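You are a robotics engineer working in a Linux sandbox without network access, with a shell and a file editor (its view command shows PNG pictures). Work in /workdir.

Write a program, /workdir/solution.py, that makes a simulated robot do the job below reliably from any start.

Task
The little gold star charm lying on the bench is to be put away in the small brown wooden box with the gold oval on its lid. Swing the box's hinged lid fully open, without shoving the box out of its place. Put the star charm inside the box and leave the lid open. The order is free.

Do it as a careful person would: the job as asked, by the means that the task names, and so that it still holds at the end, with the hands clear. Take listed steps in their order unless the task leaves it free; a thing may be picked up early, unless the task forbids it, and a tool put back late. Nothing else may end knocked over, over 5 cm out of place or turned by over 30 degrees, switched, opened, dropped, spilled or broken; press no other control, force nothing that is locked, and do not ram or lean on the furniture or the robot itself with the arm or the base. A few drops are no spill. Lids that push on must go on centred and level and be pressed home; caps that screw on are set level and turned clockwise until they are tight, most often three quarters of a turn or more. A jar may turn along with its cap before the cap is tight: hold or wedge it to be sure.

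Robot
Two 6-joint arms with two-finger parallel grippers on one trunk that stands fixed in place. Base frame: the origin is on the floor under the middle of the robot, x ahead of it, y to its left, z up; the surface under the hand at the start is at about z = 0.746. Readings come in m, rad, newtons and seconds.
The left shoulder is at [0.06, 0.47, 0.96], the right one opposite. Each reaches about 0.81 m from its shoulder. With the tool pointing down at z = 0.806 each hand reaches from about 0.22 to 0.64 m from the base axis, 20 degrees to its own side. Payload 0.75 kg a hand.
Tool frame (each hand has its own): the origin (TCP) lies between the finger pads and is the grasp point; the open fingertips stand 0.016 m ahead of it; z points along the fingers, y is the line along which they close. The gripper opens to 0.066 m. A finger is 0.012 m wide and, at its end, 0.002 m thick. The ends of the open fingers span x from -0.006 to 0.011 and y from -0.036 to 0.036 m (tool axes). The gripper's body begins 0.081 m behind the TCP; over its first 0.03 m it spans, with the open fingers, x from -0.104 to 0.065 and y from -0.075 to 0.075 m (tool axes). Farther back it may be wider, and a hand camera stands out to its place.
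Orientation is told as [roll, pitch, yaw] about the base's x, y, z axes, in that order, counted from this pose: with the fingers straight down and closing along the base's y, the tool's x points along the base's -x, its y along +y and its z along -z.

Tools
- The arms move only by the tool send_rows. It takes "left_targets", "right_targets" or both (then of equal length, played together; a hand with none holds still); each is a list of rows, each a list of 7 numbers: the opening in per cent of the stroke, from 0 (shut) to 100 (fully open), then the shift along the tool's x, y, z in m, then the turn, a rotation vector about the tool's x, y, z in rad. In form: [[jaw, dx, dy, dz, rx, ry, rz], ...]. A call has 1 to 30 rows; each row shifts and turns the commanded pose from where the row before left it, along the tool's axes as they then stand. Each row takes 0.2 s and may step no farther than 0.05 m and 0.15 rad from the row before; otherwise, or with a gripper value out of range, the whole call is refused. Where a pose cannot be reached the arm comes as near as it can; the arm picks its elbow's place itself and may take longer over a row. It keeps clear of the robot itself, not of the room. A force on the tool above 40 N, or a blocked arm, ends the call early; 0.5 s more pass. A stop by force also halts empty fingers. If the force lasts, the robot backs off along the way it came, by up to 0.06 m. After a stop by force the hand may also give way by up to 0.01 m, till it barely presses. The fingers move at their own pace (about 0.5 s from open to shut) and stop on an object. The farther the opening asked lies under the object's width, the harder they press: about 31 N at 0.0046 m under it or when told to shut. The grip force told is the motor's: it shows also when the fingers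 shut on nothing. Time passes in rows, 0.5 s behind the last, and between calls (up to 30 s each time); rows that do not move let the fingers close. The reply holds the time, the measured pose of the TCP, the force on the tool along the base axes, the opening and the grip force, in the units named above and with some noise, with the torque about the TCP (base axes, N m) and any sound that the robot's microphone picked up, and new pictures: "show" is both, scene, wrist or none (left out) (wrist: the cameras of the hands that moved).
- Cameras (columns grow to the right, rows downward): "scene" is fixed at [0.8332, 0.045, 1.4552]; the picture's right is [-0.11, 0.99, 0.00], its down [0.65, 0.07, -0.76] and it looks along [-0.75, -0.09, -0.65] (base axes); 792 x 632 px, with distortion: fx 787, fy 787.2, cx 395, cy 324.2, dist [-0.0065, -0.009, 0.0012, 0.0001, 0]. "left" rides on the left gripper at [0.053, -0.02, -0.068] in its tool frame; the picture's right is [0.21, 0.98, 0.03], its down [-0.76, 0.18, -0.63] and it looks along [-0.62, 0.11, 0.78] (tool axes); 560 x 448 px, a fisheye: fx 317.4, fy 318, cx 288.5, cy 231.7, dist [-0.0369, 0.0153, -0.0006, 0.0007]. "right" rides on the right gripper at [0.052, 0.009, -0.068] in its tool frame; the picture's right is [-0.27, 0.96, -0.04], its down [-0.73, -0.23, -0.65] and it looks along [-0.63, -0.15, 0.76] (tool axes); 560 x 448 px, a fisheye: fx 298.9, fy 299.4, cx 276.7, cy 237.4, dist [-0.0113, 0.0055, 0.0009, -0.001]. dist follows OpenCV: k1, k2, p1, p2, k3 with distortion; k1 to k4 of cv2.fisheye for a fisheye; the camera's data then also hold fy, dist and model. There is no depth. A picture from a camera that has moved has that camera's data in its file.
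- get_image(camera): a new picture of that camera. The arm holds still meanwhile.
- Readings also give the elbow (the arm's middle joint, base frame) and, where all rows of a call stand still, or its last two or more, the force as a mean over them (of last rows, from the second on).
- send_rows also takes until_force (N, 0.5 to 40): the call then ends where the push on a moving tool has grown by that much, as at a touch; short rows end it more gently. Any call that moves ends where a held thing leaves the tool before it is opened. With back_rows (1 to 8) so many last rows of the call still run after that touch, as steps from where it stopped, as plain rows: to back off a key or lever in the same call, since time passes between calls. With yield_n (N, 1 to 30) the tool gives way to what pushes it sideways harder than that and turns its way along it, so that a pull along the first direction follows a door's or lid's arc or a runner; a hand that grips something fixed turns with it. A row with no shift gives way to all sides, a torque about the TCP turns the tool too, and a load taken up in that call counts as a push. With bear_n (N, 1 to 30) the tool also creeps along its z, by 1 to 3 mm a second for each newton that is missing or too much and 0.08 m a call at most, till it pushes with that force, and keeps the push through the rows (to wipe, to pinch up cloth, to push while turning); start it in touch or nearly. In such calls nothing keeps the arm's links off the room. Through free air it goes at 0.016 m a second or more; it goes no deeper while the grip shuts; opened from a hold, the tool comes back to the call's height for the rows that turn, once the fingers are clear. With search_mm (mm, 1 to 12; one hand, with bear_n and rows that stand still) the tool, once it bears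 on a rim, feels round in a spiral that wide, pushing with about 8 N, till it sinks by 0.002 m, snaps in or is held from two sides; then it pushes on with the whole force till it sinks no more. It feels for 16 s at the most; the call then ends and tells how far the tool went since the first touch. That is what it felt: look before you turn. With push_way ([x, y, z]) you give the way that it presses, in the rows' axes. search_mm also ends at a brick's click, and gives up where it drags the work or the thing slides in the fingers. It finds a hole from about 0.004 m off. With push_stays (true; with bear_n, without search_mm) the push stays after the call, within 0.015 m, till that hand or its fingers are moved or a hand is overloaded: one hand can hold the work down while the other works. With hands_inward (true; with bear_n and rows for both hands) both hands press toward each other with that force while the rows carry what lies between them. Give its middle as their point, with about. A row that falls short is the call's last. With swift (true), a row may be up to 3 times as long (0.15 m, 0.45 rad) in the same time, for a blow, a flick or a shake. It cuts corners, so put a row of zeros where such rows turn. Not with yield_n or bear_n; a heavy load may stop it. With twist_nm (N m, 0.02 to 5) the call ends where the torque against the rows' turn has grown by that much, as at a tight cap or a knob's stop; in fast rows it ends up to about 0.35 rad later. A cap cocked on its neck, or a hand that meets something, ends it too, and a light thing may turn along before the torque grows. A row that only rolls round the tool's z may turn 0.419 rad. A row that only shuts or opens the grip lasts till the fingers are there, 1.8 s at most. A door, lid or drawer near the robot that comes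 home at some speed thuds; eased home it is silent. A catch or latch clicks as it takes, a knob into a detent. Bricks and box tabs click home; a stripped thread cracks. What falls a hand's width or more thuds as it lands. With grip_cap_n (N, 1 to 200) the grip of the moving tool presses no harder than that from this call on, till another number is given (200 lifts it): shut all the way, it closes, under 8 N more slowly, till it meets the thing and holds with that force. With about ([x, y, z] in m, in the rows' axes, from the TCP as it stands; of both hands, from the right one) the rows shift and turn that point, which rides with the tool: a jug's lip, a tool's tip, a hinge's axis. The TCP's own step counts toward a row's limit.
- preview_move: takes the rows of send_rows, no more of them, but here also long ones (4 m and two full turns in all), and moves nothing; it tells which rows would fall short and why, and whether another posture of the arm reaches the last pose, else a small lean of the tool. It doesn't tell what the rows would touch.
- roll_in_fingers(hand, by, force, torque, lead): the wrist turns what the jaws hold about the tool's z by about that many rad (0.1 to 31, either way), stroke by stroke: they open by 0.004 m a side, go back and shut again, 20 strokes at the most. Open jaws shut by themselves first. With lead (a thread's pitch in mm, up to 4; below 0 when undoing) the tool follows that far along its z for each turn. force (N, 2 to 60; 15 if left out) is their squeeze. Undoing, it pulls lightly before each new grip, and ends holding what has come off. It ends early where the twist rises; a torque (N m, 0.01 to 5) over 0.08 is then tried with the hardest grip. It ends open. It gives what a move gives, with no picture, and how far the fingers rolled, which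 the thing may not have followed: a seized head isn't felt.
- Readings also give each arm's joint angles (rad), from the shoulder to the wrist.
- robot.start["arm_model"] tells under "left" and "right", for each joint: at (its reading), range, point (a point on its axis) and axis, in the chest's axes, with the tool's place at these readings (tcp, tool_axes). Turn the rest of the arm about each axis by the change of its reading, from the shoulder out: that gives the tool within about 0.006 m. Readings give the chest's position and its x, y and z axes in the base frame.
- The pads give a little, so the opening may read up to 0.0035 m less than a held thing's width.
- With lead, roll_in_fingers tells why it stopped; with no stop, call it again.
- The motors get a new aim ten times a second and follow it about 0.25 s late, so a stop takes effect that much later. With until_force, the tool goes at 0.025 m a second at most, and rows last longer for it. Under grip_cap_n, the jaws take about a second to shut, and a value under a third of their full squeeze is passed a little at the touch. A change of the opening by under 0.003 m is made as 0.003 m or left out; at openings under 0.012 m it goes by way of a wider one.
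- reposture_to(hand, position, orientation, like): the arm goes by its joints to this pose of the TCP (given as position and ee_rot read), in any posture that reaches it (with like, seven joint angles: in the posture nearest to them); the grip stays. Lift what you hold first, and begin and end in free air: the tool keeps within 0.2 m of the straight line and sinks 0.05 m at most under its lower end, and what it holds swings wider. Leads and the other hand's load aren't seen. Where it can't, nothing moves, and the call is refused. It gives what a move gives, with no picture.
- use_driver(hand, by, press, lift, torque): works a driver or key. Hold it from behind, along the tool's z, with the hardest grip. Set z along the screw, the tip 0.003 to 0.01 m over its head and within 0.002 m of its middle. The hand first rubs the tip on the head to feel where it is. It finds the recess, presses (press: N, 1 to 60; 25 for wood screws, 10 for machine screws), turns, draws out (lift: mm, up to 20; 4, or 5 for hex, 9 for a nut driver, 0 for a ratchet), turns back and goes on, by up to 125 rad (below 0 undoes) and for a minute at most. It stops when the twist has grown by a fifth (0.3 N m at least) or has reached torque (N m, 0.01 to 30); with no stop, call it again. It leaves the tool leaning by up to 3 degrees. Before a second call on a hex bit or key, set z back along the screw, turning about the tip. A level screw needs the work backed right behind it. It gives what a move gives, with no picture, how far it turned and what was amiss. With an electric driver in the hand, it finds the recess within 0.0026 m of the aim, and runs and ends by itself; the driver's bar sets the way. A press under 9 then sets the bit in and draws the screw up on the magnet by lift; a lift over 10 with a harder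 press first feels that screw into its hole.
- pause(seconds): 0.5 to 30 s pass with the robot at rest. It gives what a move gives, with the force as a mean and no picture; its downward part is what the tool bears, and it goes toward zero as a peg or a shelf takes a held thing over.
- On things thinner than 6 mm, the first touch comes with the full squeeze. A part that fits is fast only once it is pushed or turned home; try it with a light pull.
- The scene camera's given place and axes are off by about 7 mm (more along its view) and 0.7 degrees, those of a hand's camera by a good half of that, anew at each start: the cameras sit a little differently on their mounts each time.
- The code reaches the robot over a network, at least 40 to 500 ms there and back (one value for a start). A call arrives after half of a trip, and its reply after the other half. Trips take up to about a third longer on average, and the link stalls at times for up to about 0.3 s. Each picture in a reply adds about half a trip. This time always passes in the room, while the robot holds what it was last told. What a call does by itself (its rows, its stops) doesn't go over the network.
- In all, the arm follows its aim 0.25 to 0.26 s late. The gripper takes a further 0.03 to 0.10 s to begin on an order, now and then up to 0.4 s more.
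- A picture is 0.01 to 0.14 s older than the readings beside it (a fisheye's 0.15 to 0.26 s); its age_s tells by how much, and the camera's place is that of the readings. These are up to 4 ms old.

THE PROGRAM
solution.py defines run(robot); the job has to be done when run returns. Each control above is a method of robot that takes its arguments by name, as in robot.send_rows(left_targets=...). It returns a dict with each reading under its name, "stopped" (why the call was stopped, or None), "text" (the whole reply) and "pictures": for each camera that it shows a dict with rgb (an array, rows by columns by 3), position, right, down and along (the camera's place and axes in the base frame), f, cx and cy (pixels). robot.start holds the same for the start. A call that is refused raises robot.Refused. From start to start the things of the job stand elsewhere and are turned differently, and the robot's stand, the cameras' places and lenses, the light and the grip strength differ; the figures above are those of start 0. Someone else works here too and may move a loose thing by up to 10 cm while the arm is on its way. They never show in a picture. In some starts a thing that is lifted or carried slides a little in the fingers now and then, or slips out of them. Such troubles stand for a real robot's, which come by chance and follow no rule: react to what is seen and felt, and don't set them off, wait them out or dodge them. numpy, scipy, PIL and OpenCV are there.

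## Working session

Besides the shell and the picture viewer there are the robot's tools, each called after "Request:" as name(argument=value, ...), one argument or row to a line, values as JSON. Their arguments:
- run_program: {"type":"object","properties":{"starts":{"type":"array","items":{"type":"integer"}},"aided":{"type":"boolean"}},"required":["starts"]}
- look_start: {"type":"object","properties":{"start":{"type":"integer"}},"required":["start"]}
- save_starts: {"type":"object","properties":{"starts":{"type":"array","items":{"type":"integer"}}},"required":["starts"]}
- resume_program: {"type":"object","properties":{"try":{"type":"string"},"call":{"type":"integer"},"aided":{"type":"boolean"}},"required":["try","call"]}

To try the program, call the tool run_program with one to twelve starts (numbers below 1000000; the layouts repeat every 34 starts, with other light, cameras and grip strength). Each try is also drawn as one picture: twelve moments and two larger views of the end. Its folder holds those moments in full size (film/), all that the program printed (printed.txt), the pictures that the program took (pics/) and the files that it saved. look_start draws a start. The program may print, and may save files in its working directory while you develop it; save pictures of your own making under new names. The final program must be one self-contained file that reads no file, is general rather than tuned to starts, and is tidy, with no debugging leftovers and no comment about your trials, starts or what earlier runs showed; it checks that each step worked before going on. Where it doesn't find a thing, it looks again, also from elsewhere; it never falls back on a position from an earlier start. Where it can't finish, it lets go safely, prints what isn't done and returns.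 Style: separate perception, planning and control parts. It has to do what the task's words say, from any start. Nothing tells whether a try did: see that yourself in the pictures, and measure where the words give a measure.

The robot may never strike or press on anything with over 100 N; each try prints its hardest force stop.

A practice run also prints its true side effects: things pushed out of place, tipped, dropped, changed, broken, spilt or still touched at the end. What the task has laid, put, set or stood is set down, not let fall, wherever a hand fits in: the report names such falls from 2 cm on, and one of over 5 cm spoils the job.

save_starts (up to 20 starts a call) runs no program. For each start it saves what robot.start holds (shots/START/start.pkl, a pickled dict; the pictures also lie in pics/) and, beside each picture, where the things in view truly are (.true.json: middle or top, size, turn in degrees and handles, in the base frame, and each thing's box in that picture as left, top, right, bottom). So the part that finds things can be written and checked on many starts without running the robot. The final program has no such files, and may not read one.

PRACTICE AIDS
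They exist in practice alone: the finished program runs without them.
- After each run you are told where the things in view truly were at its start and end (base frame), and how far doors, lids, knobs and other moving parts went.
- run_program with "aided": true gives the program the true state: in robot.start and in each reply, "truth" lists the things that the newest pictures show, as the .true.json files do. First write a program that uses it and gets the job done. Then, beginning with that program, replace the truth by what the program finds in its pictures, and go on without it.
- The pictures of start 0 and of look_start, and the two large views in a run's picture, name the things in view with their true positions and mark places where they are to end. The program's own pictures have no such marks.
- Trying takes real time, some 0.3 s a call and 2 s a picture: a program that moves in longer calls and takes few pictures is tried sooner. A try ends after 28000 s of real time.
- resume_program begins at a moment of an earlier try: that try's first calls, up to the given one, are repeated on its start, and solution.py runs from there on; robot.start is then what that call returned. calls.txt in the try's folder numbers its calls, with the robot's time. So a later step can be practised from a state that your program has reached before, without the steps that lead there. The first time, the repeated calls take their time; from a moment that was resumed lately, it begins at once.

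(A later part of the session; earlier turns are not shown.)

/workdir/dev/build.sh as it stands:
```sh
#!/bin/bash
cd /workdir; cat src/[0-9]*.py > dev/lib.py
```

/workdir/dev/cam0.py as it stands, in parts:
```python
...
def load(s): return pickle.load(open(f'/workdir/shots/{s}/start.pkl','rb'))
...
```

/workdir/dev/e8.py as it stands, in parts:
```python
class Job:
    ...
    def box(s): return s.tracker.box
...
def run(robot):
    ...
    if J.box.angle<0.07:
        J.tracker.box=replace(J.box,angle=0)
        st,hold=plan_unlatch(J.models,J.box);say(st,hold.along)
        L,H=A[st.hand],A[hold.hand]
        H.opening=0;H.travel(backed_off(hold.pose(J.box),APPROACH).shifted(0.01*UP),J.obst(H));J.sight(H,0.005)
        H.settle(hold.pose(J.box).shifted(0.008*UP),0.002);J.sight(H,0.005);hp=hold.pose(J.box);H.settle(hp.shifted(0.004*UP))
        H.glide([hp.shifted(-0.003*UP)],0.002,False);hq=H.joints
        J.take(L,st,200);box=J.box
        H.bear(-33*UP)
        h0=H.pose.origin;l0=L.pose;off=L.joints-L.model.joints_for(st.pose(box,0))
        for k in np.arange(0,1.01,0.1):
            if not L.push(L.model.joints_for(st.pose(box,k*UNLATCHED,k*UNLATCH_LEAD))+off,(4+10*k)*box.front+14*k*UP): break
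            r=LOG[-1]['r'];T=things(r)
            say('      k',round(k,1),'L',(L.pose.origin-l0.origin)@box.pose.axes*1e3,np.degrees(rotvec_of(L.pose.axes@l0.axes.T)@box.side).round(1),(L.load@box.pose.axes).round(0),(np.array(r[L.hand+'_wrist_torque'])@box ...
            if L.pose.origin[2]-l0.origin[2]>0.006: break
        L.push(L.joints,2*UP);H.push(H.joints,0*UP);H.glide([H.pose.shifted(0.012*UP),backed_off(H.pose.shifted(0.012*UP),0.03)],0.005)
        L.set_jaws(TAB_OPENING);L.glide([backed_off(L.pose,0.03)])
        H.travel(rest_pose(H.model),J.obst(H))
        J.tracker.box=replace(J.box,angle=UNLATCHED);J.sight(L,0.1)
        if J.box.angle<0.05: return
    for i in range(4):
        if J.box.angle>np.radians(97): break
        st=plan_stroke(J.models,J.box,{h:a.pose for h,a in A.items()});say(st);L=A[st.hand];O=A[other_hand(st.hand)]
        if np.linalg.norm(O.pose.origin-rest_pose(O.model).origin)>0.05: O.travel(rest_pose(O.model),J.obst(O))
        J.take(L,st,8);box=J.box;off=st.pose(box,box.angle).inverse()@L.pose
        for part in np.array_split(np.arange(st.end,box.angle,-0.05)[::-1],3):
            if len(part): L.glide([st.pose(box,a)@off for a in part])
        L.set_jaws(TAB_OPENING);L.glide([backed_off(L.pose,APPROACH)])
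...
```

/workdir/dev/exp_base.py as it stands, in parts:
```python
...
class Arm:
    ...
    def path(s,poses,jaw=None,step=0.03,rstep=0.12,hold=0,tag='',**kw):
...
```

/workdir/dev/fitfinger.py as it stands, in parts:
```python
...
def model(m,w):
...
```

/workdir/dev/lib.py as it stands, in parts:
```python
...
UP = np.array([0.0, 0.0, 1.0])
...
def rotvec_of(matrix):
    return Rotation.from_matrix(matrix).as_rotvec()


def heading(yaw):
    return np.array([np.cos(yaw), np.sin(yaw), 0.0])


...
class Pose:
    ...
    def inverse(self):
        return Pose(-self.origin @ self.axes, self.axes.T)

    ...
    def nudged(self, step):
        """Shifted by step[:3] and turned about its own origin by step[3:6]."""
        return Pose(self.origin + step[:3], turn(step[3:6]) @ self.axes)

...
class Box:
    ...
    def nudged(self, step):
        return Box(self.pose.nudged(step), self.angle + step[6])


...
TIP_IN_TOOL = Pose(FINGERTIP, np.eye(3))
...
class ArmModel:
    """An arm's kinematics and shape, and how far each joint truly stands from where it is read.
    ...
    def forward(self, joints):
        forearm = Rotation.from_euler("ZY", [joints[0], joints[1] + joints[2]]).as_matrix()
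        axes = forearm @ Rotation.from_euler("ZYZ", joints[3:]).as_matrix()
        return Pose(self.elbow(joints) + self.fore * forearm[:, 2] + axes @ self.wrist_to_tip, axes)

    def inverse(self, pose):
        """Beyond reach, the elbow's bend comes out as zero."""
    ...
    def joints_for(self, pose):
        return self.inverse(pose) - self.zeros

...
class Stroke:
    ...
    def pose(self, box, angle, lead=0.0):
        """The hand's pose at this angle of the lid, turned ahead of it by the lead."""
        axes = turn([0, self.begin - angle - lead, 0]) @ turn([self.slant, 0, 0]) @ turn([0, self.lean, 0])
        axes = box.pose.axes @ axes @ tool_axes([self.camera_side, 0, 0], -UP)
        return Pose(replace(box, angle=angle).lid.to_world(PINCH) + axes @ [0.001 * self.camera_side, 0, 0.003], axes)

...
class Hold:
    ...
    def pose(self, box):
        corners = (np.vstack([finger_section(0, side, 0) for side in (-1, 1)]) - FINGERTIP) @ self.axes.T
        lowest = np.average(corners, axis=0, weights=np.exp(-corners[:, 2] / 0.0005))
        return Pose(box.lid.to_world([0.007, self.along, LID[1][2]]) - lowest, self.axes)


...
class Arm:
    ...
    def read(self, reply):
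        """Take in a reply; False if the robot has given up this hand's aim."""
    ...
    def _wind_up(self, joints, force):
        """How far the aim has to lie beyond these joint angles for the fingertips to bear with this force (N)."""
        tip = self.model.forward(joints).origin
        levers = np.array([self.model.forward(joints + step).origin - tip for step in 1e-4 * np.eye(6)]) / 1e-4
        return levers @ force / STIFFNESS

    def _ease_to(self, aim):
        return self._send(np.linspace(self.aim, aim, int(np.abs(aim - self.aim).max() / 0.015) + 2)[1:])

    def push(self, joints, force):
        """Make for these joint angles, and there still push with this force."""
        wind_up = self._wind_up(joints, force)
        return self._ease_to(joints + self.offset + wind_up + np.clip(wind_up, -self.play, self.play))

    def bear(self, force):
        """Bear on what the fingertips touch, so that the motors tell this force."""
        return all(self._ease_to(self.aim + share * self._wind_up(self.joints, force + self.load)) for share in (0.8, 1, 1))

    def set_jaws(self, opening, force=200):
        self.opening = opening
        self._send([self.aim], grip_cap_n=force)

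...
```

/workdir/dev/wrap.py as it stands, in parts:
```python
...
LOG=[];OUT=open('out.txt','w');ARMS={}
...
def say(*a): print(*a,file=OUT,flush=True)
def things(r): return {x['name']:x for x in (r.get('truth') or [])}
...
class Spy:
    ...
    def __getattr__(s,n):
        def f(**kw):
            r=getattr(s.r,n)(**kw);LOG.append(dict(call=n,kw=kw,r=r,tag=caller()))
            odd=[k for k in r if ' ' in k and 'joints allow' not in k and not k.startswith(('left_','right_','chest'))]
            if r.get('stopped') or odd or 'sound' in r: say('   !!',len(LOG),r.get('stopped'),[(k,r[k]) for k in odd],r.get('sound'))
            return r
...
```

```bash
cd /workdir && for s in 3 1 14; do echo == $s; sed 's/ star.*//' runs/012_start$s/out.txt | grep -e ' k ' -e '!!' -e bear -e Stroke -e set_jaws -e Setb| sed -E 's/np.float64//g; s/([0-9]\.[0-9]{3})[0-9]+/\1/g; s/ +/ /g; s/\. / /g; s/\[ /[/g' | cut -c1-200; done
```

```text
== 3
Stroke(hand='left', camera_side=1, slant=0, lean=(0.825), begin=0.0, end=(0.122)) 0
23 l set_jaws<take at [293.5 196.8 813.8] w 15.5 F [-10 6 7.] lid -0.0 box [0.303, 0.152, 0.785] 180.0 t0
24 r _ease_to<<genexpr><bear at [300 117.8 824.9] w 0.0 F [-10 -21 18.] lid -0.0 box [0.303, 0.152, 0.785] 180.0 t0
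25 r _ease_to<<genexpr><bear at [299.9 117.6 824.7] w 0.0 F [3 10 32.] lid -0.0 box [0.303, 0.152, 0.785] 180.0 t0
26 r _ease_to<<genexpr><bear at [299.8 117.5 824.7] w 0.0 F [-8 -19 26.] lid -0.0 box [0.303, 0.152, 0.785] 180.0 t0
 k 0.0 L [-0 0.1 0 ] 0.1 [-4 -2 3.] -0.04 H [0 0 0.] [-19 8 26.] lid -0.0 box [0.303, 0.152, 0.785] 180.0 t0
 k 0.1 L [0.2 0.1 0 ] -0.4 [-6 -2 -7.] 0.52 H [0.1 0.1 -0 ] [-17 7 26.] lid -0.0 box [0.303, 0.152, 0.785] 180.0 t0
 k 0.2 L [0.4 -0 -0.2] -1.7 [-8 -3 -11.] 0.48 H [0.2 0.1 -0 ] [-17 8 28.] lid 0.0 box [0.303, 0.152, 0.785] 180.0 t0
 k 0.3 L [0.9 0.4 -0 ] -2.5 [-13 -4 -16.] 0.48 H [0.3 0.4 0.1] [-15 6 27.] lid 0.1 box [0.302, 0.152, 0.785] 180.0 t0
 k 0.4 L [1.3 0.6 0.5] -3.3 [-9 -2 -16.] 0.39 H [0.7 0.3 -0 ] [-16 7 27.] lid 0.1 box [0.302, 0.152, 0.785] 180.0 t0
 k 0.5 L [1.4 0.6 0.7] -4.5 [-14 -6 -21.] 0.41 H [0.7 0.3 -0.1] [-15 7 28.] lid 0.1 box [0.302, 0.152, 0.785] 180.0 t0
 k 0.6 L [2.2 1.7 1.9] -5.5 [-13 -3 -20.] 0.37 H [1 0.8 0.1] [-12 6 27.] lid 0.1 box [0.302, 0.154, 0.786] -180.0 t1
 k 0.7 L [2.3 1.5 2.9] -6.5 [-11 -5 -20.] 0.33 H [0.8 0.8 -0 ] [-13 5 29.] lid 0.1 box [0.301, 0.154, 0.786] -180.0 t1
 !! 35 stopped in row 2 (right hand): the force on the tool passed its limit at 40 N (the readings are from after the stop); the commanded pose is now the measured one [('stops so far', '1, the hardes
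 !! 36 None [('stops so far', '1, the hardest at 40 N')] None
 !! 37 None [('stops so far', '1, the hardest at 40 N')] None
 !! 38 None [('stops so far', '1, the hardest at 40 N')] None
 !! 39 None [('stops so far', '1, the hardest at 40 N')] None
39 l set_jaws at [294 198.6 816.6] w 36.5 F [2 -2 -3.] lid -0.0 box [0.302, 0.153, 0.785] -180.0 t0
 !! 40 None [('stops so far', '1, the hardest at 40 N')] None
 !! 41 None [('stops so far', '1, the hardest at 40 N')] None
Stroke(hand='left', camera_side=1, slant=0, lean=(0.325), begin=(0.053), end=(0.904))
 !! 43 None [('stops so far', '1, the hardest at 40 N')] None
 !! 45 None [('stops so far', '1, the hardest at 40 N')] None
 !! 47 None [('stops so far', '1, the hardest at 40 N')] None
 !! 48 None [('stops so far', '1, the hardest at 40 N')] None
 !! 49 None [('stops so far', '1, the hardest at 40 N')] None
49 l set_jaws<take at [298.9 199.2 814.2] w 15.9 F [-4 4 6.] lid -0.0 box [0.304, 0.152, 0.785] 179.0 t0
 !! 50 None [('stops so far', '1, the hardest at 40 N')] None
 !! 51 None [('stops so far', '1, the hardest at 40 N')] None
 !! 52 stopped in row 4 (left hand): the held thing left the tool; the commanded pose is now the measured one [('stops so far', '1, the hardest at 40 N'), ('stopped in row 4 (left hand)', 'the held th
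 !! 53 None [('stops so far', '1, the hardest at 40 N')] None
53 l set_jaws at [299.4 175 876.9] w 36.0 F [0 0 1.] lid -0.0 box [0.303, 0.202, 0.785] -180.0 t0
 !! 54 None [('stops so far', '1, the hardest at 40 N')] None
Stroke(hand='left', camera_side=1, slant=0, lean=(0.45), begin=(0.929), end=(1.755))
 !! 56 None [('stops so far', '1, the hardest at 40 N')] None
 !! 58 None [('stops so far', '1, the hardest at 40 N')] None
 !! 60 None [('stops so far', '1, the hardest at 40 N')] None
 !! 61 None [('stops so far', '1, the hardest at 40 N')] None
 !! 62 None [('stops so far', '1, the hardest at 40 N')] None
62 l set_jaws<take at [305.1 211.1 867.8] w 0.0 F [-4 4 3.] lid -0.0 box [0.303, 0.202, 0.785] -180.0 t0
 if L.width<0.012: raise Setback('missed')
<run_path>.Setback: missed
== 1
Stroke(hand='left', camera_side=-1, slant=-0.15, lean=(0.325), begin=0.0, end=(0.122)) -0.02
26 l set_jaws<take at [369.3 9.6 819.4] w 15.7 F [14 -14 10.] lid -0.0 box [0.329, 0.005, 0.785] 99.0 t0
27 r _ease_to<<genexpr><bear at [297.8 -21.1 833.2] w 0.0 F [1 -3 20.] lid -0.0 box [0.329, 0.005, 0.785] 99.0 t0
28 r _ease_to<<genexpr><bear at [297.7 -20.9 832.8] w 0.0 F [-2 2 30.] lid -0.0 box [0.329, 0.005, 0.785] 99.0 t0
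29 r _ease_to<<genexpr><bear at [297.6 -20.9 832.8] w 0.0 F [0 2 33.] lid -0.0 box [0.329, 0.005, 0.785] 99.0 t0
 k 0.0 L [0.1 0.4 0 ] 0.0 [5 -15 -1.] 0.36 H [0 0.1 -0 ] [2 2 34.] lid 0.0 box [0.329, 0.005, 0.785] 99.0 t0
 k 0.1 L [0.2 0.3 -0.1] -0.2 [13 -26 -1.] 0.56 H [0.1 -0 -0 ] [1 2 33.] lid -0.0 box [0.329, 0.005, 0.785] 99.0 t0
 k 0.2 L [0.3 0.4 0 ] -1.0 [10 -26 -3.] 0.59 H [0.1 -0 -0 ] [2 2 32.] lid -0.0 box [0.329, 0.005, 0.785] 99.0 t0
 k 0.3 L [0.7 0.3 0 ] -1.9 [10 -28 -6.] 0.59 H [0.1 -0 -0 ] [1 3 33.] lid 0.0 box [0.329, 0.005, 0.785] 99.0 t0
 k 0.4 L [0.8 0.5 0.2] -3.1 [11 -30 -8.] 0.54 H [0.1 -0 -0 ] [1 2 33.] lid 0.0 box [0.329, 0.005, 0.785] 99.0 t0
 k 0.5 L [0.9 0.8 0.3] -3.9 [12 -36 -10.] 0.59 H [0.1 0.1 -0 ] [-0 2 34.] lid 0.0 box [0.329, 0.005, 0.785] 99.0 t0
 !! 36 stopped in row 3 (left hand): the force on the tool passed its limit at 40 N (the readings are from after the stop); the commanded pose is now the measured one [('stops so far', '1, the hardest
 !! 37 None [('stops so far', '1, the hardest at 40 N')] None
 !! 38 None [('stops so far', '1, the hardest at 40 N')] None
 !! 39 None [('stops so far', '1, the hardest at 40 N')] None
 !! 40 None [('stops so far', '1, the hardest at 40 N')] None
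40 l set_jaws at [369.5 11.4 817.6] w 35.8 F [20 -24 -3.] lid -0.0 box [0.329, 0.005, 0.785] 99.0 t0
 !! 41 None [('stops so far', '1, the hardest at 40 N')] None
 !! 42 None [('stops so far', '1, the hardest at 40 N')] None
 !! 43 None [('stops so far', '1, the hardest at 40 N')] None
== 14
Stroke(hand='left', camera_side=-1, slant=-0.15, lean=(0.325), begin=0.0, end=(0.122)) 0
27 l set_jaws<take at [462 29.3 809.6] w 15.5 F [-8 9 3.] lid -0.0 box [0.423, -0.001, 0.774] 133.0 t0
28 r _ease_to<<genexpr><bear at [402.4 -26.3 820.4] w 0.0 F [-6 -15 22.] lid -0.0 box [0.423, -0.001, 0.774] 133.0 t0
29 r _ease_to<<genexpr><bear at [402.4 -26.5 820.2] w 0.0 F [2 6 31.] lid -0.0 box [0.423, -0.001, 0.774] 133.0 t0
30 r _ease_to<<genexpr><bear at [402.4 -26.5 820.2] w 0.0 F [0 1 30.] lid -0.0 box [0.423, -0.001, 0.774] 133.0 t0
 k 0.0 L [-0.1 -0.2 -0 ] 0.0 [-6 16 -2.] 0.04 H [-0 0 -0.] [-1 0 33.] lid 0.0 box [0.423, -0.001, 0.774] 133.0 t0
 k 0.1 L [-0.2 -0.2 -0.4] -0.3 [-7 15 -5.] 0.21 H [0 -0.1 -0 ] [2 1 30.] lid -0.0 box [0.423, -0.001, 0.774] 133.0 t0
 k 0.2 L [-0 -0.2 -0.5] -1.2 [-3 -31 -1.] 0.41 H [0 -0.1 -0 ] [1 1 31.] lid -0.0 box [0.423, -0.001, 0.774] 133.0 t0
 k 0.3 L [-0.1 -0.1 -0.6] -2.2 [-4 -35 -6.] 0.32 H [0 -0.1 -0 ] [1 -1 30.] lid -0.0 box [0.423, -0.001, 0.774] 133.0 t0
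 k 0.4 L [-0.1 -0.2 -0.6] -2.8 [-9 -0 -10.] 0.27 H [0.1 0 -0 ] [1 -0 32.] lid 0.0 box [0.423, -0.001, 0.774] 133.0 t0
 k 0.5 L [-0.3 -0.3 -0.2] -4.3 [-10 12 -17.] 0.21 H [-0 0 -0.] [-0 -0 34.] lid 0.1 box [0.423, -0.001, 0.774] 133.0 t0
 k 0.6 L [-0.2 -0.2 -0.3] -4.7 [-11 1 -17.] 0.28 H [-0 0 -0.] [0 1 32.] lid 0.1 box [0.423, -0.001, 0.774] 133.0 t0
 k 0.7 L [-0.2 -0.2 -0.5] -5.5 [-11 -7 -18.] 0.35 H [0.1 0 -0 ] [1 -0 32.] lid 0.0 box [0.423, -0.001, 0.774] 133.0 t0
 k 0.8 L [0 -0.1 -0.6] -6.5 [-10 -29 -16.] 0.5 H [0.1 0 -0 ] [2 0 31.] lid 0.0 box [0.423, -0.001, 0.774] 133.0 t0
 !! 40 stopped in row 3 (left hand): the force on the tool passed its limit at 40 N (the readings are from after the stop); the commanded pose is now the measured one [('stops so far', '1, the hardest
 !! 41 None [('stops so far', '1, the hardest at 40 N')] None
 !! 42 None [('stops so far', '1, the hardest at 40 N')] None
 !! 43 None [('stops so far', '1, the hardest at 40 N')] None
 !! 44 None [('stops so far', '1, the hardest at 40 N')] None
44 l set_jaws at [462.1 29.5 809.4] w 36.5 F [-8 7 -1.] lid 0.0 box [0.423, -0.001, 0.774] 133.0 t0
 !! 45 None [('stops so far', '1, the hardest at 40 N')] None
 !! 46 None [('stops so far', '1, the hardest at 40 N')] None
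 !! 47 None [('stops so far', '1, the hardest at 40 N')] None
```

```bash
cd /workdir && sed -i "s/odd=\[k for k in r if ' ' in k and 'joints allow' not in k/odd=[k for k in r if ' ' in k and 'joints allow' not in k and not k.startswith('stop')/" dev/wrap.py; ls runs; for d in runs/00[6-9]_start10; do echo == $d; sed 's/ star.*//' $d/out.txt | grep -v 'stops so far' | sed -E 's/np.float64//g; s/([0-9]\.[0-9]{3})[0-9]+/\1/g; s/ +/ /g; s/\. / /g; s/\[ /[/g' | cut -c1-170 | tail -32; done | tail -70
```

```text
002_start6
003_start0
003_start1
004_start10
005_start16
005_start5
005_start8
006_start15
006_start16
006_start19
006_start3
006_start5
007_start10
007_start3
008_start1
008_start10
008_start3
009_start1
009_start2
010_start1
010_start3
010_start6
011_start3
012_start1
012_start14
012_start3
== runs/007_start10
 !! 39 None [("right joints allow a turn about the tool's z of", [1.571, -4.538])] None
39 r push at [334.3 135.6 822.5] w 0.0 F [-2 -5 -5.] lid -0.0 box [0.366, 0.14, 0.785] -69.0 t0
 !! 40 None [("left joints allow a turn about the tool's z of", [4.363, -1.571])] None
40 l push at [399 157.4 831.7] w 0.0 F [8 5 17.] lid -0.0 box [0.366, 0.139, 0.785] -69.0 t0
 !! 41 None [("right joints allow a turn about the tool's z of", [1.571, -4.538])] None
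41 r push at [334.4 136.7 823.2] w 0.0 F [2 8 -7.] lid -0.0 box [0.366, 0.139, 0.785] -69.0 t0
 !! 42 None [("left joints allow a turn about the tool's z of", [4.363, -1.571])] None
42 l push at [398.6 157.1 832.1] w 0.0 F [9 4 17.] lid -0.0 box [0.365, 0.139, 0.785] -69.0 t0
 !! 43 None [("right joints allow a turn about the tool's z of", [1.571, -4.538])] None
43 r push at [334.2 136.8 823.3] w 0.0 F [1 5 -8.] lid -0.0 box [0.365, 0.139, 0.785] -69.0 t0
 !! 44 None [("left joints allow a turn about the tool's z of", [4.363, -1.571])] None
44 l push at [395.7 156 831.9] w 0.0 F [17 2 25.] lid -0.0 box [0.363, 0.139, 0.785] -69.0 t0
 !! 45 None [("right joints allow a turn about the tool's z of", [1.571, -4.538])] None
45 r push at [334.4 138.7 827 ] w 0.0 F [1 0 -8.] lid -0.0 box [0.363, 0.139, 0.785] -69.0 t0
 !! 46 None [("left joints allow a turn about the tool's z of", [4.363, -1.571])] None
46 l push at [395.6 155.9 831.8] w 0.0 F [14 4 24.] lid -0.0 box [0.363, 0.138, 0.785] -69.0 t0
 !! 47 None [("right joints allow a turn about the tool's z of", [1.571, -4.538])] None
47 r push at [335.8 140.2 831.9] w 0.0 F [2 10 -8.] lid -0.0 box [0.363, 0.138, 0.785] -69.0 t0
 sight 48 right 0.43 [7.1 23.5 1.4] [1 -0.7 -10.1] lid -0.2
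 sight 49 left 0.89 [15.6 16.3 5.4] [1 -0.5 0.2] lid -1.8
 !! 50 None [("left joints allow a turn about the tool's z of", [4.363, -1.571])] None
50 l push at [395.5 156.2 832.2] w 0.0 F [-4 2 0.] lid -0.0 box [0.363, 0.138, 0.785] -69.0 t0
 !! 51 None [("left joints allow a turn about the tool's z of", [4.363, -1.571])] None
51 l glide at [396.7 155.4 854.2] miss [1.2 -0.8 2 ] w 0.0 F [-1 -0 -8.] lid -0.0 box [0.363, 0.138, 0.785] -69.0 t0
 !! 52 None [("right joints allow a turn about the tool's z of", [1.571, -4.363])] None
52 r glide at [337.2 134 837.6] miss [-0.3 -0 -2.1] w 0.0 F [2 7 -8.] lid -0.0 box [0.363, 0.138, 0.785] -69.0 t0
 sight 53 right 0.83 [3.7 17.6 7.4] [1.4 3.1 1.7] lid 1.8
 !! 54 None [("right joints allow a turn about the tool's z of", [1.571, -4.363])] None
54 r set_jaws at [337.8 133.4 836.6] w 35.9 F [1 4 -10.] lid -0.0 box [0.363, 0.138, 0.785] -69.0 t0
 !! 55 None [("right joints allow a turn about the tool's z of", [1.571, -4.363])] None
55 r glide at [320.3 125.1 855.5] miss [2.2 0.1 -2.1] w 35.9 F [7 22 -7.] lid -0.0 box [0.363, 0.138, 0.785] -69.0 t0
cpu 4.7
== runs/008_start10
 F 8 L [2.2 0.5 1.8] [-13.7 -13.5 -10.7] H [2 -0.1 -0.4] [-3.9 1.6 29.1]
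44 r push at [332.7 134.8 821 ] w 15.4 F [7 4 -12.] lid 1.0 box [0.366, 0.143, 0.785] -69.0 t0
 F 9 L [2.2 0.5 1.7] [-7.8 -1.3 -12.3] H [2.1 -0.2 -0.4] [-2 0.7 30.1]
45 r push at [332.9 135.1 823 ] w 15.4 F [4 -12 -10.] lid 2.4 box [0.366, 0.143, 0.785] -69.0 t0
 F 10 L [1.9 0.3 3.7] [1 12.9 -9.8] H [1.9 -0.2 -0.4] [-4.7 3.7 32.7]
46 r push at [332.8 135.1 823 ] w 15.4 F [7 4 -11.] lid 2.4 box [0.366, 0.143, 0.785] -69.0 t0
 F 11 L [2 0.3 3.7] [-7.9 -0.5 -11.3] H [1.8 -0.3 -0.4] [-5.4 4 31.8]
47 r push at [332.1 135.9 823.5] w 15.4 F [10 9 -13.] lid 2.7 box [0.365, 0.144, 0.785] -69.0 t0
 F 12 L [2.4 -0.7 4.3] [-12.2 -4.2 -13.3] H [2.2 -0.5 -0.3] [-4.5 2.1 32.8]
48 r push at [332 135.9 823.7] w 15.4 F [15 23 -15.] lid 2.9 box [0.365, 0.144, 0.785] -69.0 t0
 F 13 L [2.4 -0.8 4.5] [-22.4 -15.2 -15 ] H [2.1 -0.5 -0.3] [-4.8 3.3 32.4]
49 r push at [332 136 823.6] w 15.4 F [11 12 -14.] lid 2.9 box [0.365, 0.144, 0.785] -69.0 t0
 F 14 L [2.4 -0.9 4.4] [-15.3 -6.9 -14.4] H [2.2 -0.5 -0.3] [-5 3.3 32.7]
50 r push at [332 135.9 823.7] w 15.4 F [10 -3 -18.] lid 2.9 box [0.365, 0.144, 0.785] -69.0 t0
 F 15 L [2.4 -0.8 4.5] [-8.3 6.5 -17.6] H [2.3 -0.5 -0.3] [-4.9 2.8 33.2]
51 r push at [330.8 136.6 824.5] w 15.4 F [15 20 -17.] lid 3.2 box [0.364, 0.144, 0.785] -70.0 t0
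 F 16 L [3.2 -1.9 5.2] [-21.4 -13.2 -17.3] H [2.8 -0.9 0 ] [-2.9 -1 31.9]
52 r push at [330.8 136.6 825 ] w 15.4 F [10 -4 -17.] lid 3.5 box [0.364, 0.144, 0.785] -70.0 t0
 F 17 L [3.2 -1.9 5.7] [-8.1 7.6 -17.3] H [2.8 -0.9 0 ] [-3.5 0.4 33.3]
53 r push at [329.6 138.4 826.4] w 15.7 F [0 2 0.] lid 3.9 box [0.363, 0.145, 0.785] -71.0 t0
 F 18 L [3.7 -4 7.2] [-1.1 -1.5 0.5] H [3.4 -1.4 0.4] [-3.8 5.6 5.8]
54 r push at [304 155.8 848 ] w 15.7 F [4 14 -10.] lid 18.4 box [0.331, 0.165, 0.785] -65.0 t0
 F 19 L [20.5 -30 28.8] [-8.6 -11.3 -10.4] H [3.3 -0.8 0.8] [-2.7 6.8 0.6]
 sight 55 right 0.42 [21.2 -3.8 14 ] [2.1 0.1 -2.6] lid -1.5
 sight 56 left 0.25 [52.7 -11.1 9 ] [2.7 -0.7 2.5] lid 8.4
57 r push at [304 156 848.3] w 15.7 F [2 15 -7.] lid 18.5 box [0.331, 0.165, 0.785] -65.0 t0
58 l push at [412.6 154.3 857.4] w 0.0 F [8 -6 -3.] lid 18.5 box [0.331, 0.165, 0.785] -65.0 t0
59 l glide at [420.7 147.6 916 ] miss [8.1 -6.7 38.6] w 0.0 F [-1 -1 -8.] lid 18.5 box [0.331, 0.165, 0.785] -65.0 t0
 sight 60 right 0.41 [21 -1.8 15.9] [1.4 1.3 -3.5] lid -1.2
61 r set_jaws at [304 155.6 848.2] w 35.6 F [3 17 -7.] lid 18.5 box [0.331, 0.165, 0.785] -65.0 t0
62 r glide at [284.1 144.8 876.9] miss [-0.3 -0.5 8.4] w 35.6 F [5 28 -6.] lid 18.5 box [0.331, 0.165, 0.785] -65.0 t0
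cpu 5.3
```

```bash
cd /workdir && sed 's/ star.*//' runs/008_start10/out.txt | grep -v 'stops so far' | sed -E 's/np.float64//g; s/([0-9]\.[0-9]{3})[0-9]+/\1/g; s/ +/ /g; s/\. / /g; s/\[ /[/g' | cut -c1-150 | grep -B18 ' F 8 L' ; ls runs/012_start3/pics runs/012_start14/pics; cat dev/montage.py; python - <<'E'
import sys;sys.path.insert(0,'dev')
from util import *
L=pickle.load(open('runs/012_start3/log.pkl','rb'))['log']
ims=[]
for i,e in enumerate(L):
    if e['call']=='get_image' and e.get('h')=='left' and i in range(15,24):
        im=e['r']['pictures']['left']['rgb'][...,::-1];ims.append(cv2.resize(im[60:380,110:470],None,fx=2,fy=2,interpolation=cv2.INTER_CUBIC))
cv2.imwrite('view/a.png',np.hstack(ims))
print(L[30]['r']['text'])
print([t for t in L[30]['r']['truth'] if 'music' in t['name']])
E
```

```text
32 r push at [334 135.3 819.1] w 15.4 F [4 8 -6.] lid 0.1 box [0.367, 0.143, 0.785] -69.0 t0
 F 2 L [0.9 0.5 -0.1] [-6.6 -6.4 -6.1] H [1.1 0.1 -0.3] [0.4 -5.3 16.1]
33 l push at [407.6 161 831.4] w 0.0 F [8 -4 20.] lid 0.1 box [0.367, 0.143, 0.785] -69.0 t0
34 r push at [334 135.2 819.1] w 15.4 F [1 -10 -8.] lid 0.1 box [0.367, 0.143, 0.785] -69.0 t0
 F 3 L [0.9 0.6 -0.1] [3 9.6 -7.7] H [1.1 0.2 -0.3] [-5.2 6.4 19.6]
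35 l push at [407.6 160.9 831.3] w 0.0 F [4 1 22.] lid 0.1 box [0.367, 0.143, 0.785] -69.0 t0
36 r push at [334 135.2 819.1] w 15.4 F [5 5 -9.] lid 0.1 box [0.367, 0.143, 0.785] -69.0 t0
 F 4 L [0.9 0.6 -0.1] [-6.6 -2.4 -9.1] H [1.1 0.2 -0.4] [-3.2 1.2 23.4]
37 l push at [407.6 160.9 831.3] w 0.0 F [-6 6 21.] lid 0.1 box [0.367, 0.143, 0.785] -69.0 t0
38 r push at [333.9 135.2 819.1] w 15.4 F [4 -7 -10.] lid 0.1 box [0.367, 0.143, 0.785] -69.0 t0
 F 5 L [1 0.6 -0.1] [-0.6 7.5 -10.2] H [1.2 0.2 -0.4] [3.8 -9.4 21.4]
39 l push at [407.5 160.9 831.3] w 0.0 F [2 0 26.] lid 0.1 box [0.367, 0.143, 0.785] -69.0 t0
40 r push at [333.7 134.9 819.4] w 15.4 F [6 -4 -12.] lid 0.1 box [0.367, 0.143, 0.785] -69.0 t0
 F 6 L [1.3 0.8 0.2] [-3.8 5.4 -11.6] H [1.4 0.2 -0.5] [-1.4 -1.5 28 ]
41 l push at [406.4 160.6 831.3] w 0.0 F [3 -0 29.] lid 0.1 box [0.366, 0.143, 0.785] -69.0 t0
42 r push at [332.6 135 819.4] w 15.4 F [5 -3 -12.] lid 0.1 box [0.366, 0.143, 0.785] -69.0 t0
 F 7 L [2.2 0.3 0.2] [-3.1 4.9 -12.3] H [2.3 -0 -0.4] [-2.4 1.5 28.7]
43 r push at [332.7 134.9 821.1] w 15.4 F [7 18 -11.] lid 1.1 box [0.366, 0.143, 0.785] -69.0 t0
 F 8 L [2.2 0.5 1.8] [-13.7 -13.5 -10.7] H [2 -0.1 -0.4] [-3.9 1.6 29.1]
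runs/012_start14/pics:
000_left.json
000_left.png
000_right.json
000_right.png
000_scene.json
000_scene.png
006_left.json
006_left.png
010_right.json
010_right.png
016_right.json
016_right.png
018_right.json
018_right.png
025_left.json
025_left.png
027_left.json
027_left.png
061_left.json
061_left.png

runs/012_start3/pics:
000_left.json
000_left.png
000_right.json
000_right.png
000_scene.json
000_scene.png
006_left.json
006_left.png
011_right.json
011_right.png
016_right.json
016_right.png
018_right.json
018_right.png
026_left.json
026_left.png
028_left.json
028_left.png
056_left.json
056_left.png
059_left.json
059_left.png
061_left.json
061_left.png
072_left.json
072_left.png
075_left.json
075_left.png
077_left.json
077_left.png
import cv2,sys,numpy as np
def montage(ims,cols,w=None):
    if w: ims=[cv2.resize(i,(w,int(i.shape[0]*w/i.shape[1])),interpolation=cv2.INTER_AREA) for i in ims]
    h=max(i.shape[0] for i in ims); W=max(i.shape[1] for i in ims)
    rows=(len(ims)+cols-1)//cols
    out=np.zeros((rows*h,cols*W,3),np.uint8)
    for k,i in enumerate(ims):
        out[(k//cols)*h:(k//cols)*h+i.shape[0],(k%cols)*W:(k%cols)*W+i.shape[1]]=i
    return out
def lab(i,t):
    i=i.copy(); cv2.putText(i,str(t),(5,25),0,0.8,(0,0,255),2); return i
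if __name__=='__main__':
    for cam in ['scene','left','right']:
        ims=[lab(cv2.imread(f'shots/{s}/pics/000_{cam}.png'),s) for s in range(20)]
        cv2.imwrite(f'view/all_{cam}.png',montage(ims,5,400))
clock: 68.5
left_position: [0.299, 0.2089, 0.8293]
left_ee_rot: [0.025, -0.742, -1.623]
left_force: [2.1, -9.2, -16.5]
left_wrist_torque: [-0.38, 0.2, -0.13]
left_width: 0.0155
left_grasp_force: 32.6
left_joint angles: [0.483, 0.229, 0.0, 2.405, 1.417, 0.654, -2.377]
left_elbow: [0.1719, 0.4109, 1.239]
right_position: [0.3031, 0.1177, 0.8444]
right_ee_rot: [0.442, 0.011, -0.026]
right_force: [-8.0, -15.3, 27.2]
right_wrist_torque: [0.53, 0.04, -0.15]
right_width: 0.0
right_grasp_force: 25.6
right_joint angles: [1.121, 0.878, 0.0, 0.965, 0.237, 0.909, 1.038]
right_elbow: [0.1769, -0.228, 1.1058]
left joints allow a turn about the tool's z of: [0.698, -5.411]
chest position: [-0.0001, -0.0002, 0.9599]
chest axes: [[1.0, 0.0, 0.0001], [0.0, 1.0, 0.0001], [-0.0001, -0.0001, 1.0]]
[{'name': 'music box lid', 'centre': [0.302, 0.153, 0.822], 'handles': [[0.302, 0.203, 0.821]], 'moves': 'turns', 'axis': [1.0, 0.0, 0.0], 'pivot': [0.302, 0.11, 0.818], 'now': 0.1, 'shut_open': [0.0, 100.0]}, {'name': 'music box', 'centre': [0.302, 0.152, 0.785], 'size': [0.12, 0.085, 0.062], 'yaw': 180.0, 'tilt': 0, 'foot_top_z': [0.754, 0.816]}, {'name': 'music box crank', 'centre': [0.285, 0.215, 0.784], 'handles': [[0.282, 0.22, 0.784]], 'moves': 'turns', 'axis': [0.0, -1.0, 0.0], 'pivot': [0.302, 0.197, 0.784], 'now': 0.9, 'shut_open': [0.0, 360.0]}]
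```

View /workdir/view/a.png

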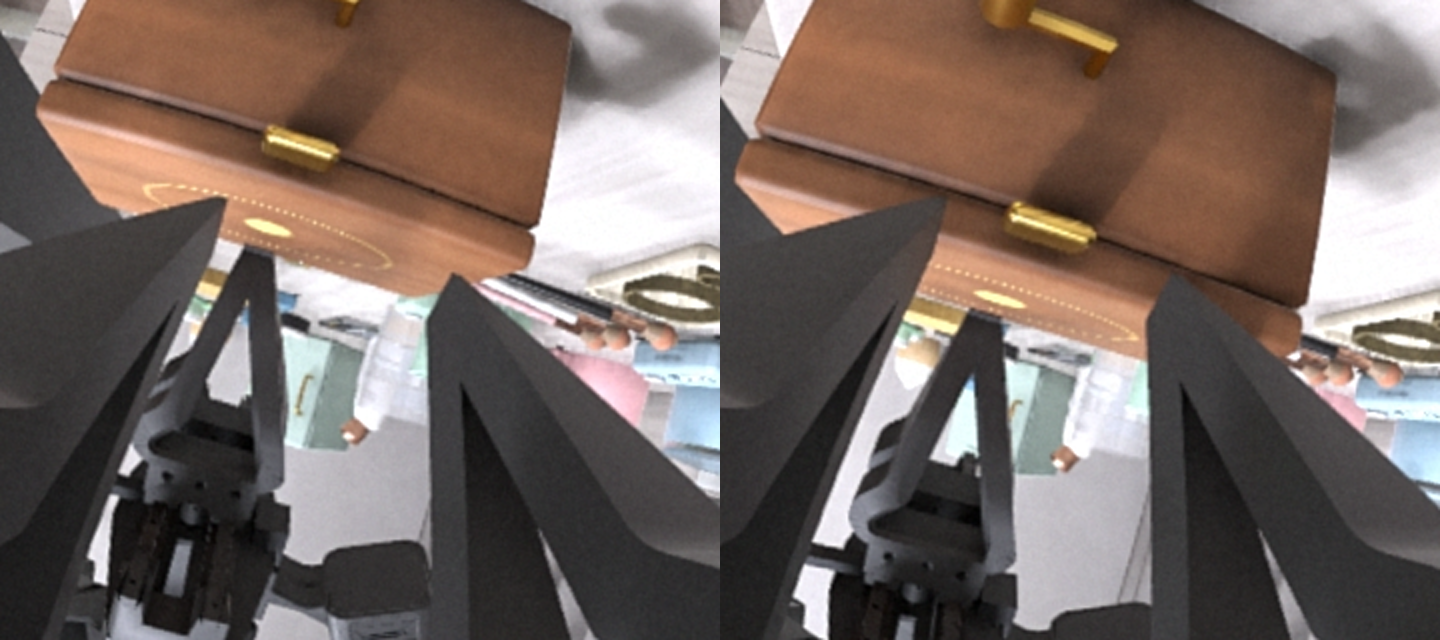

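```bash
cd /workdir && cat > dev/tq.py <<'E'
from util import *
def wrenchJ(m,q):
    T=lambda q:m.forward(q)@TIP_IN_TOOL.inverse()
    p=T(q);return np.array([np.r_[T(q+s).origin-p.origin,rotvec_of(T(q+s).axes@p.axes.T)] for s in 1e-5*np.eye(6)])/1e-5
if __name__=='__main__':
    D=pickle.load(open(sys.argv[1]+'/log.pkl','rb'));h=sys.argv[2]
    m=ArmModel(D['start'],h,np.array([.05,0,-.068]))
    np.set_printoptions(precision=1)
    for i,e in enumerate(D['log']):
        if e.get('h')==h and 'aim' in e and int(sys.argv[3])<=i+1<=int(sys.argv[4]):
            r=e['r'];t=wrenchJ(m,e['q'])@np.r_[r[h+'_force'],r[h+'_wrist_torque']]
            if 'q0' not in dir(): q0=e['q']
            print(i+1,'aim',(e['aim']-q0)[:5]*1e3,'q',(e['q']-q0)[:5]*1e3,'d',(e['aim']-e['q'])[:5]*1e3,'tq',t[:5].round(2))
E
cd dev; python tq.py ../runs/012_start14 left 26 39 | sed -E 's/ +/ /g'; python tq.py ../runs/012_start3 right 14 39| sed -E 's/ +/ /g';  python tq.py ../runs/012_start1 left 26 35| sed -E 's/ +/ /g'
```

```text
26 aim [ -4.6 -6.7 20.6 1.1 -19.7] q [0. 0. 0. 0. 0.] d [ -4.6 -6.7 20.6 1.1 -19.7] tq [-0.8 1.3 4.3 0.4 4. ]
27 aim [ -4.6 -6.7 20.6 1.1 -19.7] q [-0.6 1.6 -2.8 1.9 0.1] d [ -4. -8.3 23.3 -0.7 -19.8] tq [0. 0.1 2.6 0.2 2.8]
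31 aim [ 13.6 -20.2 11.1 14. -11.6] q [ -1.1 9.5 -18.6 3.9 12.7] d [ 14.7 -29.7 29.7 10.1 -24.3] tq [-3.7 4. 5.4 -0.3 3.7]
32 aim [ 11.6 -30.3 10. 33.1 -13.6] q [ -3.6 9.3 -18.8 11.5 11.4] d [ 15.2 -39.7 28.8 21.6 -25. ] tq [-4.2 4.8 5.5 -0.8 3.1]
33 aim [ 9.5 -40.2 8.7 52.5 -15.3] q [ -9.1 3.4 -10.6 28. 2. ] d [ 18.6 -43.7 19.3 24.5 -17.3] tq [-1.6 -2.9 -7.1 -1.6 -5.2]
34 aim [ 7.3 -50. 7.2 72. -16.7] q [-15.1 -2.8 -1.6 45.3 -8.1] d [ 22.4 -47.2 8.8 26.7 -8.5] tq [-2.4 -0.7 -6.7 -1.6 -5.8]
35 aim [ 5.1 -59.5 5.5 91.8 -17.8] q [-19.2 -3.1 -3.3 57.8 -8.1] d [ 24.4 -56.3 8.8 34. -9.7] tq [-5.1 6. 3.2 -1.4 0.3]
36 aim [ 2.8 -68.8 3.6 111.8 -18.7] q [-28.9 -5.4 -5.7 86.7 -8.1] d [ 31.8 -63.4 9.3 25.1 -10.6] tq [-5.8 11.6 8.4 -1. 2.6]
37 aim [ 0.5 -78. 2.3 131.9 -19.3] q [-31.8 -5.2 -7.5 95.9 -7. ] d [ 32.3 -72.8 9.8 36. -12.3] tq [-6.1 9.9 5.5 -1.5 0.5]
38 aim [ -1.9 -85.4 1.2 152.3 -19.5] q [-36.7 -5. -10. 111.4 -6. ] d [ 34.9 -80.4 11.2 40.8 -13.5] tq [-6.3 9.1 3.5 -1.9 -1.1]
39 aim [ -4.3 -91.4 -0.2 172.8 -19.5] q [-43. -6.2 -10.4 131.4 -6.8] d [ 38.7 -85.1 10.2 41.3 -12.7] tq [-5.8 5.6 -2.4 -2.3 -4.8]
14 aim [ 1.7 5. 9.5 3.4 -5.4] q [0. 0. 0. 0. 0.] d [ 1.7 5. 9.5 3.4 -5.4] tq [ 0.1 0. 1.8 -0. 1.4]
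15 aim [ 1.7 14.1 18.7 3.4 -22.4] q [ 0.2 0.2 9.5 3.6 -17.7] d [ 1.5 13.9 9.2 -0.2 -4.6] tq [-0.9 -8.1 -7.7 0.5 -3.4]
24 aim [ -2.8 48.9 26.9 -4.9 -26.5] q [ -0. 0.3 10.9 5.1 -20.9] d [ -2.8 48.6 16.1 -10.1 -5.7] tq [ 0.5 -9.1 -0.7 0.5 2.9]
25 aim [ 0.7 90.6 54.9 -17.2 -3.8] q [ 1.1 -0.9 13.9 1.4 -23.4] d [ -0.5 91.4 41. -18.6 19.7] tq [ 0.6 -21.7 -14.6 1.9 -4.4]
26 aim [ 4.5 88.1 48.9 -12.8 -11.6] q [ 1.5 -0.3 11.9 -0.4 -20.4] d [ 3. 88.4 36.9 -12.4 8.8] tq [ 0.2 -14.6 -4.6 1. 1.3]
37 aim [ 3.2 -13. 12.5 5.4 -31.8] q [ 4.2 -3.6 8.6 0.3 -18.9] d [ -1. -9.4 3.9 5.1 -12.9] tq [-0. 0.2 0.5 -0. 0.4]
38 aim [ -8.5 -123.5 58. -8.3 37.1] q [ -6.6 -89.9 47. -15.1 43. ] d [ -1.9 -33.5 11.1 6.7 -6. ] tq [-0.1 -0.1 -5.5 0.4 -4.8]
26 aim [-2.2 6.8 5.2 -0.1 0. ] q [0. 0. 0. 0. 0.] d [-2.2 6.8 5.2 -0.1 0. ] tq [ 1.6 -7.8 -7.8 -0.8 -3.5]
30 aim [ 16.5 -19.9 4.6 8. -6.6] q [ 0.6 -1.1 2.2 -0.1 -0.8] d [ 15.9 -18.8 2.5 8.1 -5.8] tq [-1.4 -1.1 -3.3 -1. -2.5]
31 aim [ 14.8 -36.8 15.8 21.6 -21.1] q [ 0.1 -3.9 7.1 1.4 -6.3] d [ 14.7 -32.9 8.7 20.1 -14.8] tq [-0.2 -2.8 -6.9 -1.3 -5.1]
32 aim [ 13. -53.5 26.7 35.4 -35.5] q [ -4.3 -11.4 17.8 13.5 -17.8] d [ 17.3 -42.1 8.9 21.9 -17.6] tq [-1.4 -1.3 -6. -1.5 -4.8]
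33 aim [ 11.2 -70. 37.4 49.4 -49.8] q [ -9.5 -16.7 23.9 28.6 -26.8] d [ 20.6 -53.2 13.5 20.8 -23. ] tq [-2.1 0. -5.7 -1.6 -5.1]
34 aim [ 9.2 -86.3 47.8 63.7 -64. ] q [-15.3 -31.7 48. 43.6 -51.8] d [ 24.5 -54.5 -0.2 20. -12.2] tq [-2.1 1.3 -5.5 -1.5 -5.5]
35 aim [ 7.2 -102.4 58. 78.2 -78.1] q [-19.6 -39.2 58.7 56.1 -62.7] d [ 26.8 -63.2 -0.7 22.1 -15.4] tq [-2.9 1.2 -6.7 -1.9 -6.6]
```

```bash
cd /workdir && python - <<'E'
s=open('src/30_arm.py').read()
a=s.index('    def bear(');b=s.index('    def set_jaws')
s=s[:a]+'''    def bear_down(self, force):
        """Press on what the fingertips touch, till the motors tell this force."""
        for _ in range(5):
            missing = force - self.load[2]
            if missing < 1.5:
                break
            if not self._ease_to(self.aim + self._wind_up(self.joints, -0.8 * missing * UP)):
                return False
        return True

'''+s[b:]
open('src/30_arm.py','w').write(s)
e=open('dev/e8.py').read()
a=e.index("        H.bear(-33");b=e.index("        L.push(L.joints,2*UP)")
e=e[:a]+'''        H.bear_down(32)
        h0=H.pose.origin;l0=L.pose;t=np.cross(UP,heading(L.joints[0]));say('bends',L.joints[2].round(2),H.joints[2].round(2),'tang',(t@box.front).round(2))
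        for F in np.arange(2,26,1.5):
            if not L.push(L.model.joints_for(l0.nudged(np.r_[0,0,0,-0.005*F*box.side])),F*UP+min(F,12)*(t@box.front)*t): break
            r=LOG[-1]['r'];T=things(r)
            say('      k',F,'L',(L.pose.origin-l0.origin)@box.pose.axes*1e3,np.degrees(rotvec_of(L.pose.axes@l0.axes.T)@box.side).round(1),(L.load@box.pose.axes).round(0),'H',(H.pose.origin-h0)@box.pose.axes*1e3,(H.load@box.pose.axes).round(0),T.get('music box lid',{}).get('now'),T.get('music box',{}).get('tilt'))
            if L.pose.origin[2]-l0.origin[2]>0.008: break
'''+e[b:]
e=e.replace("        if J.box.angle<0.05: return","        if things(LOG[-1]['r'])['music box lid']['now']<1: return")
open('dev/e8.py','w').write(e)
E
cat > dev/k.sh <<'E'
for d in "$@"; do echo == $d; sed 's/ star.*//' $d/out.txt | grep -e ' k ' -e '!!' -e bends -e Stroke -e Setback: -e Error| sed -E 's/np.float64//g; s/([0-9]\.[0-9]{3})[0-9]+/\1/g; s/ +/ /g; s/\. / /g; s/\[ /[/g; s/\.?\s?\]/]/g' | cut -c1-110; done
E
bash dev/build.sh && cat dev/lib.py dev/e8.py dev/wrap.py > solution.py
```

```text
(no output)
```

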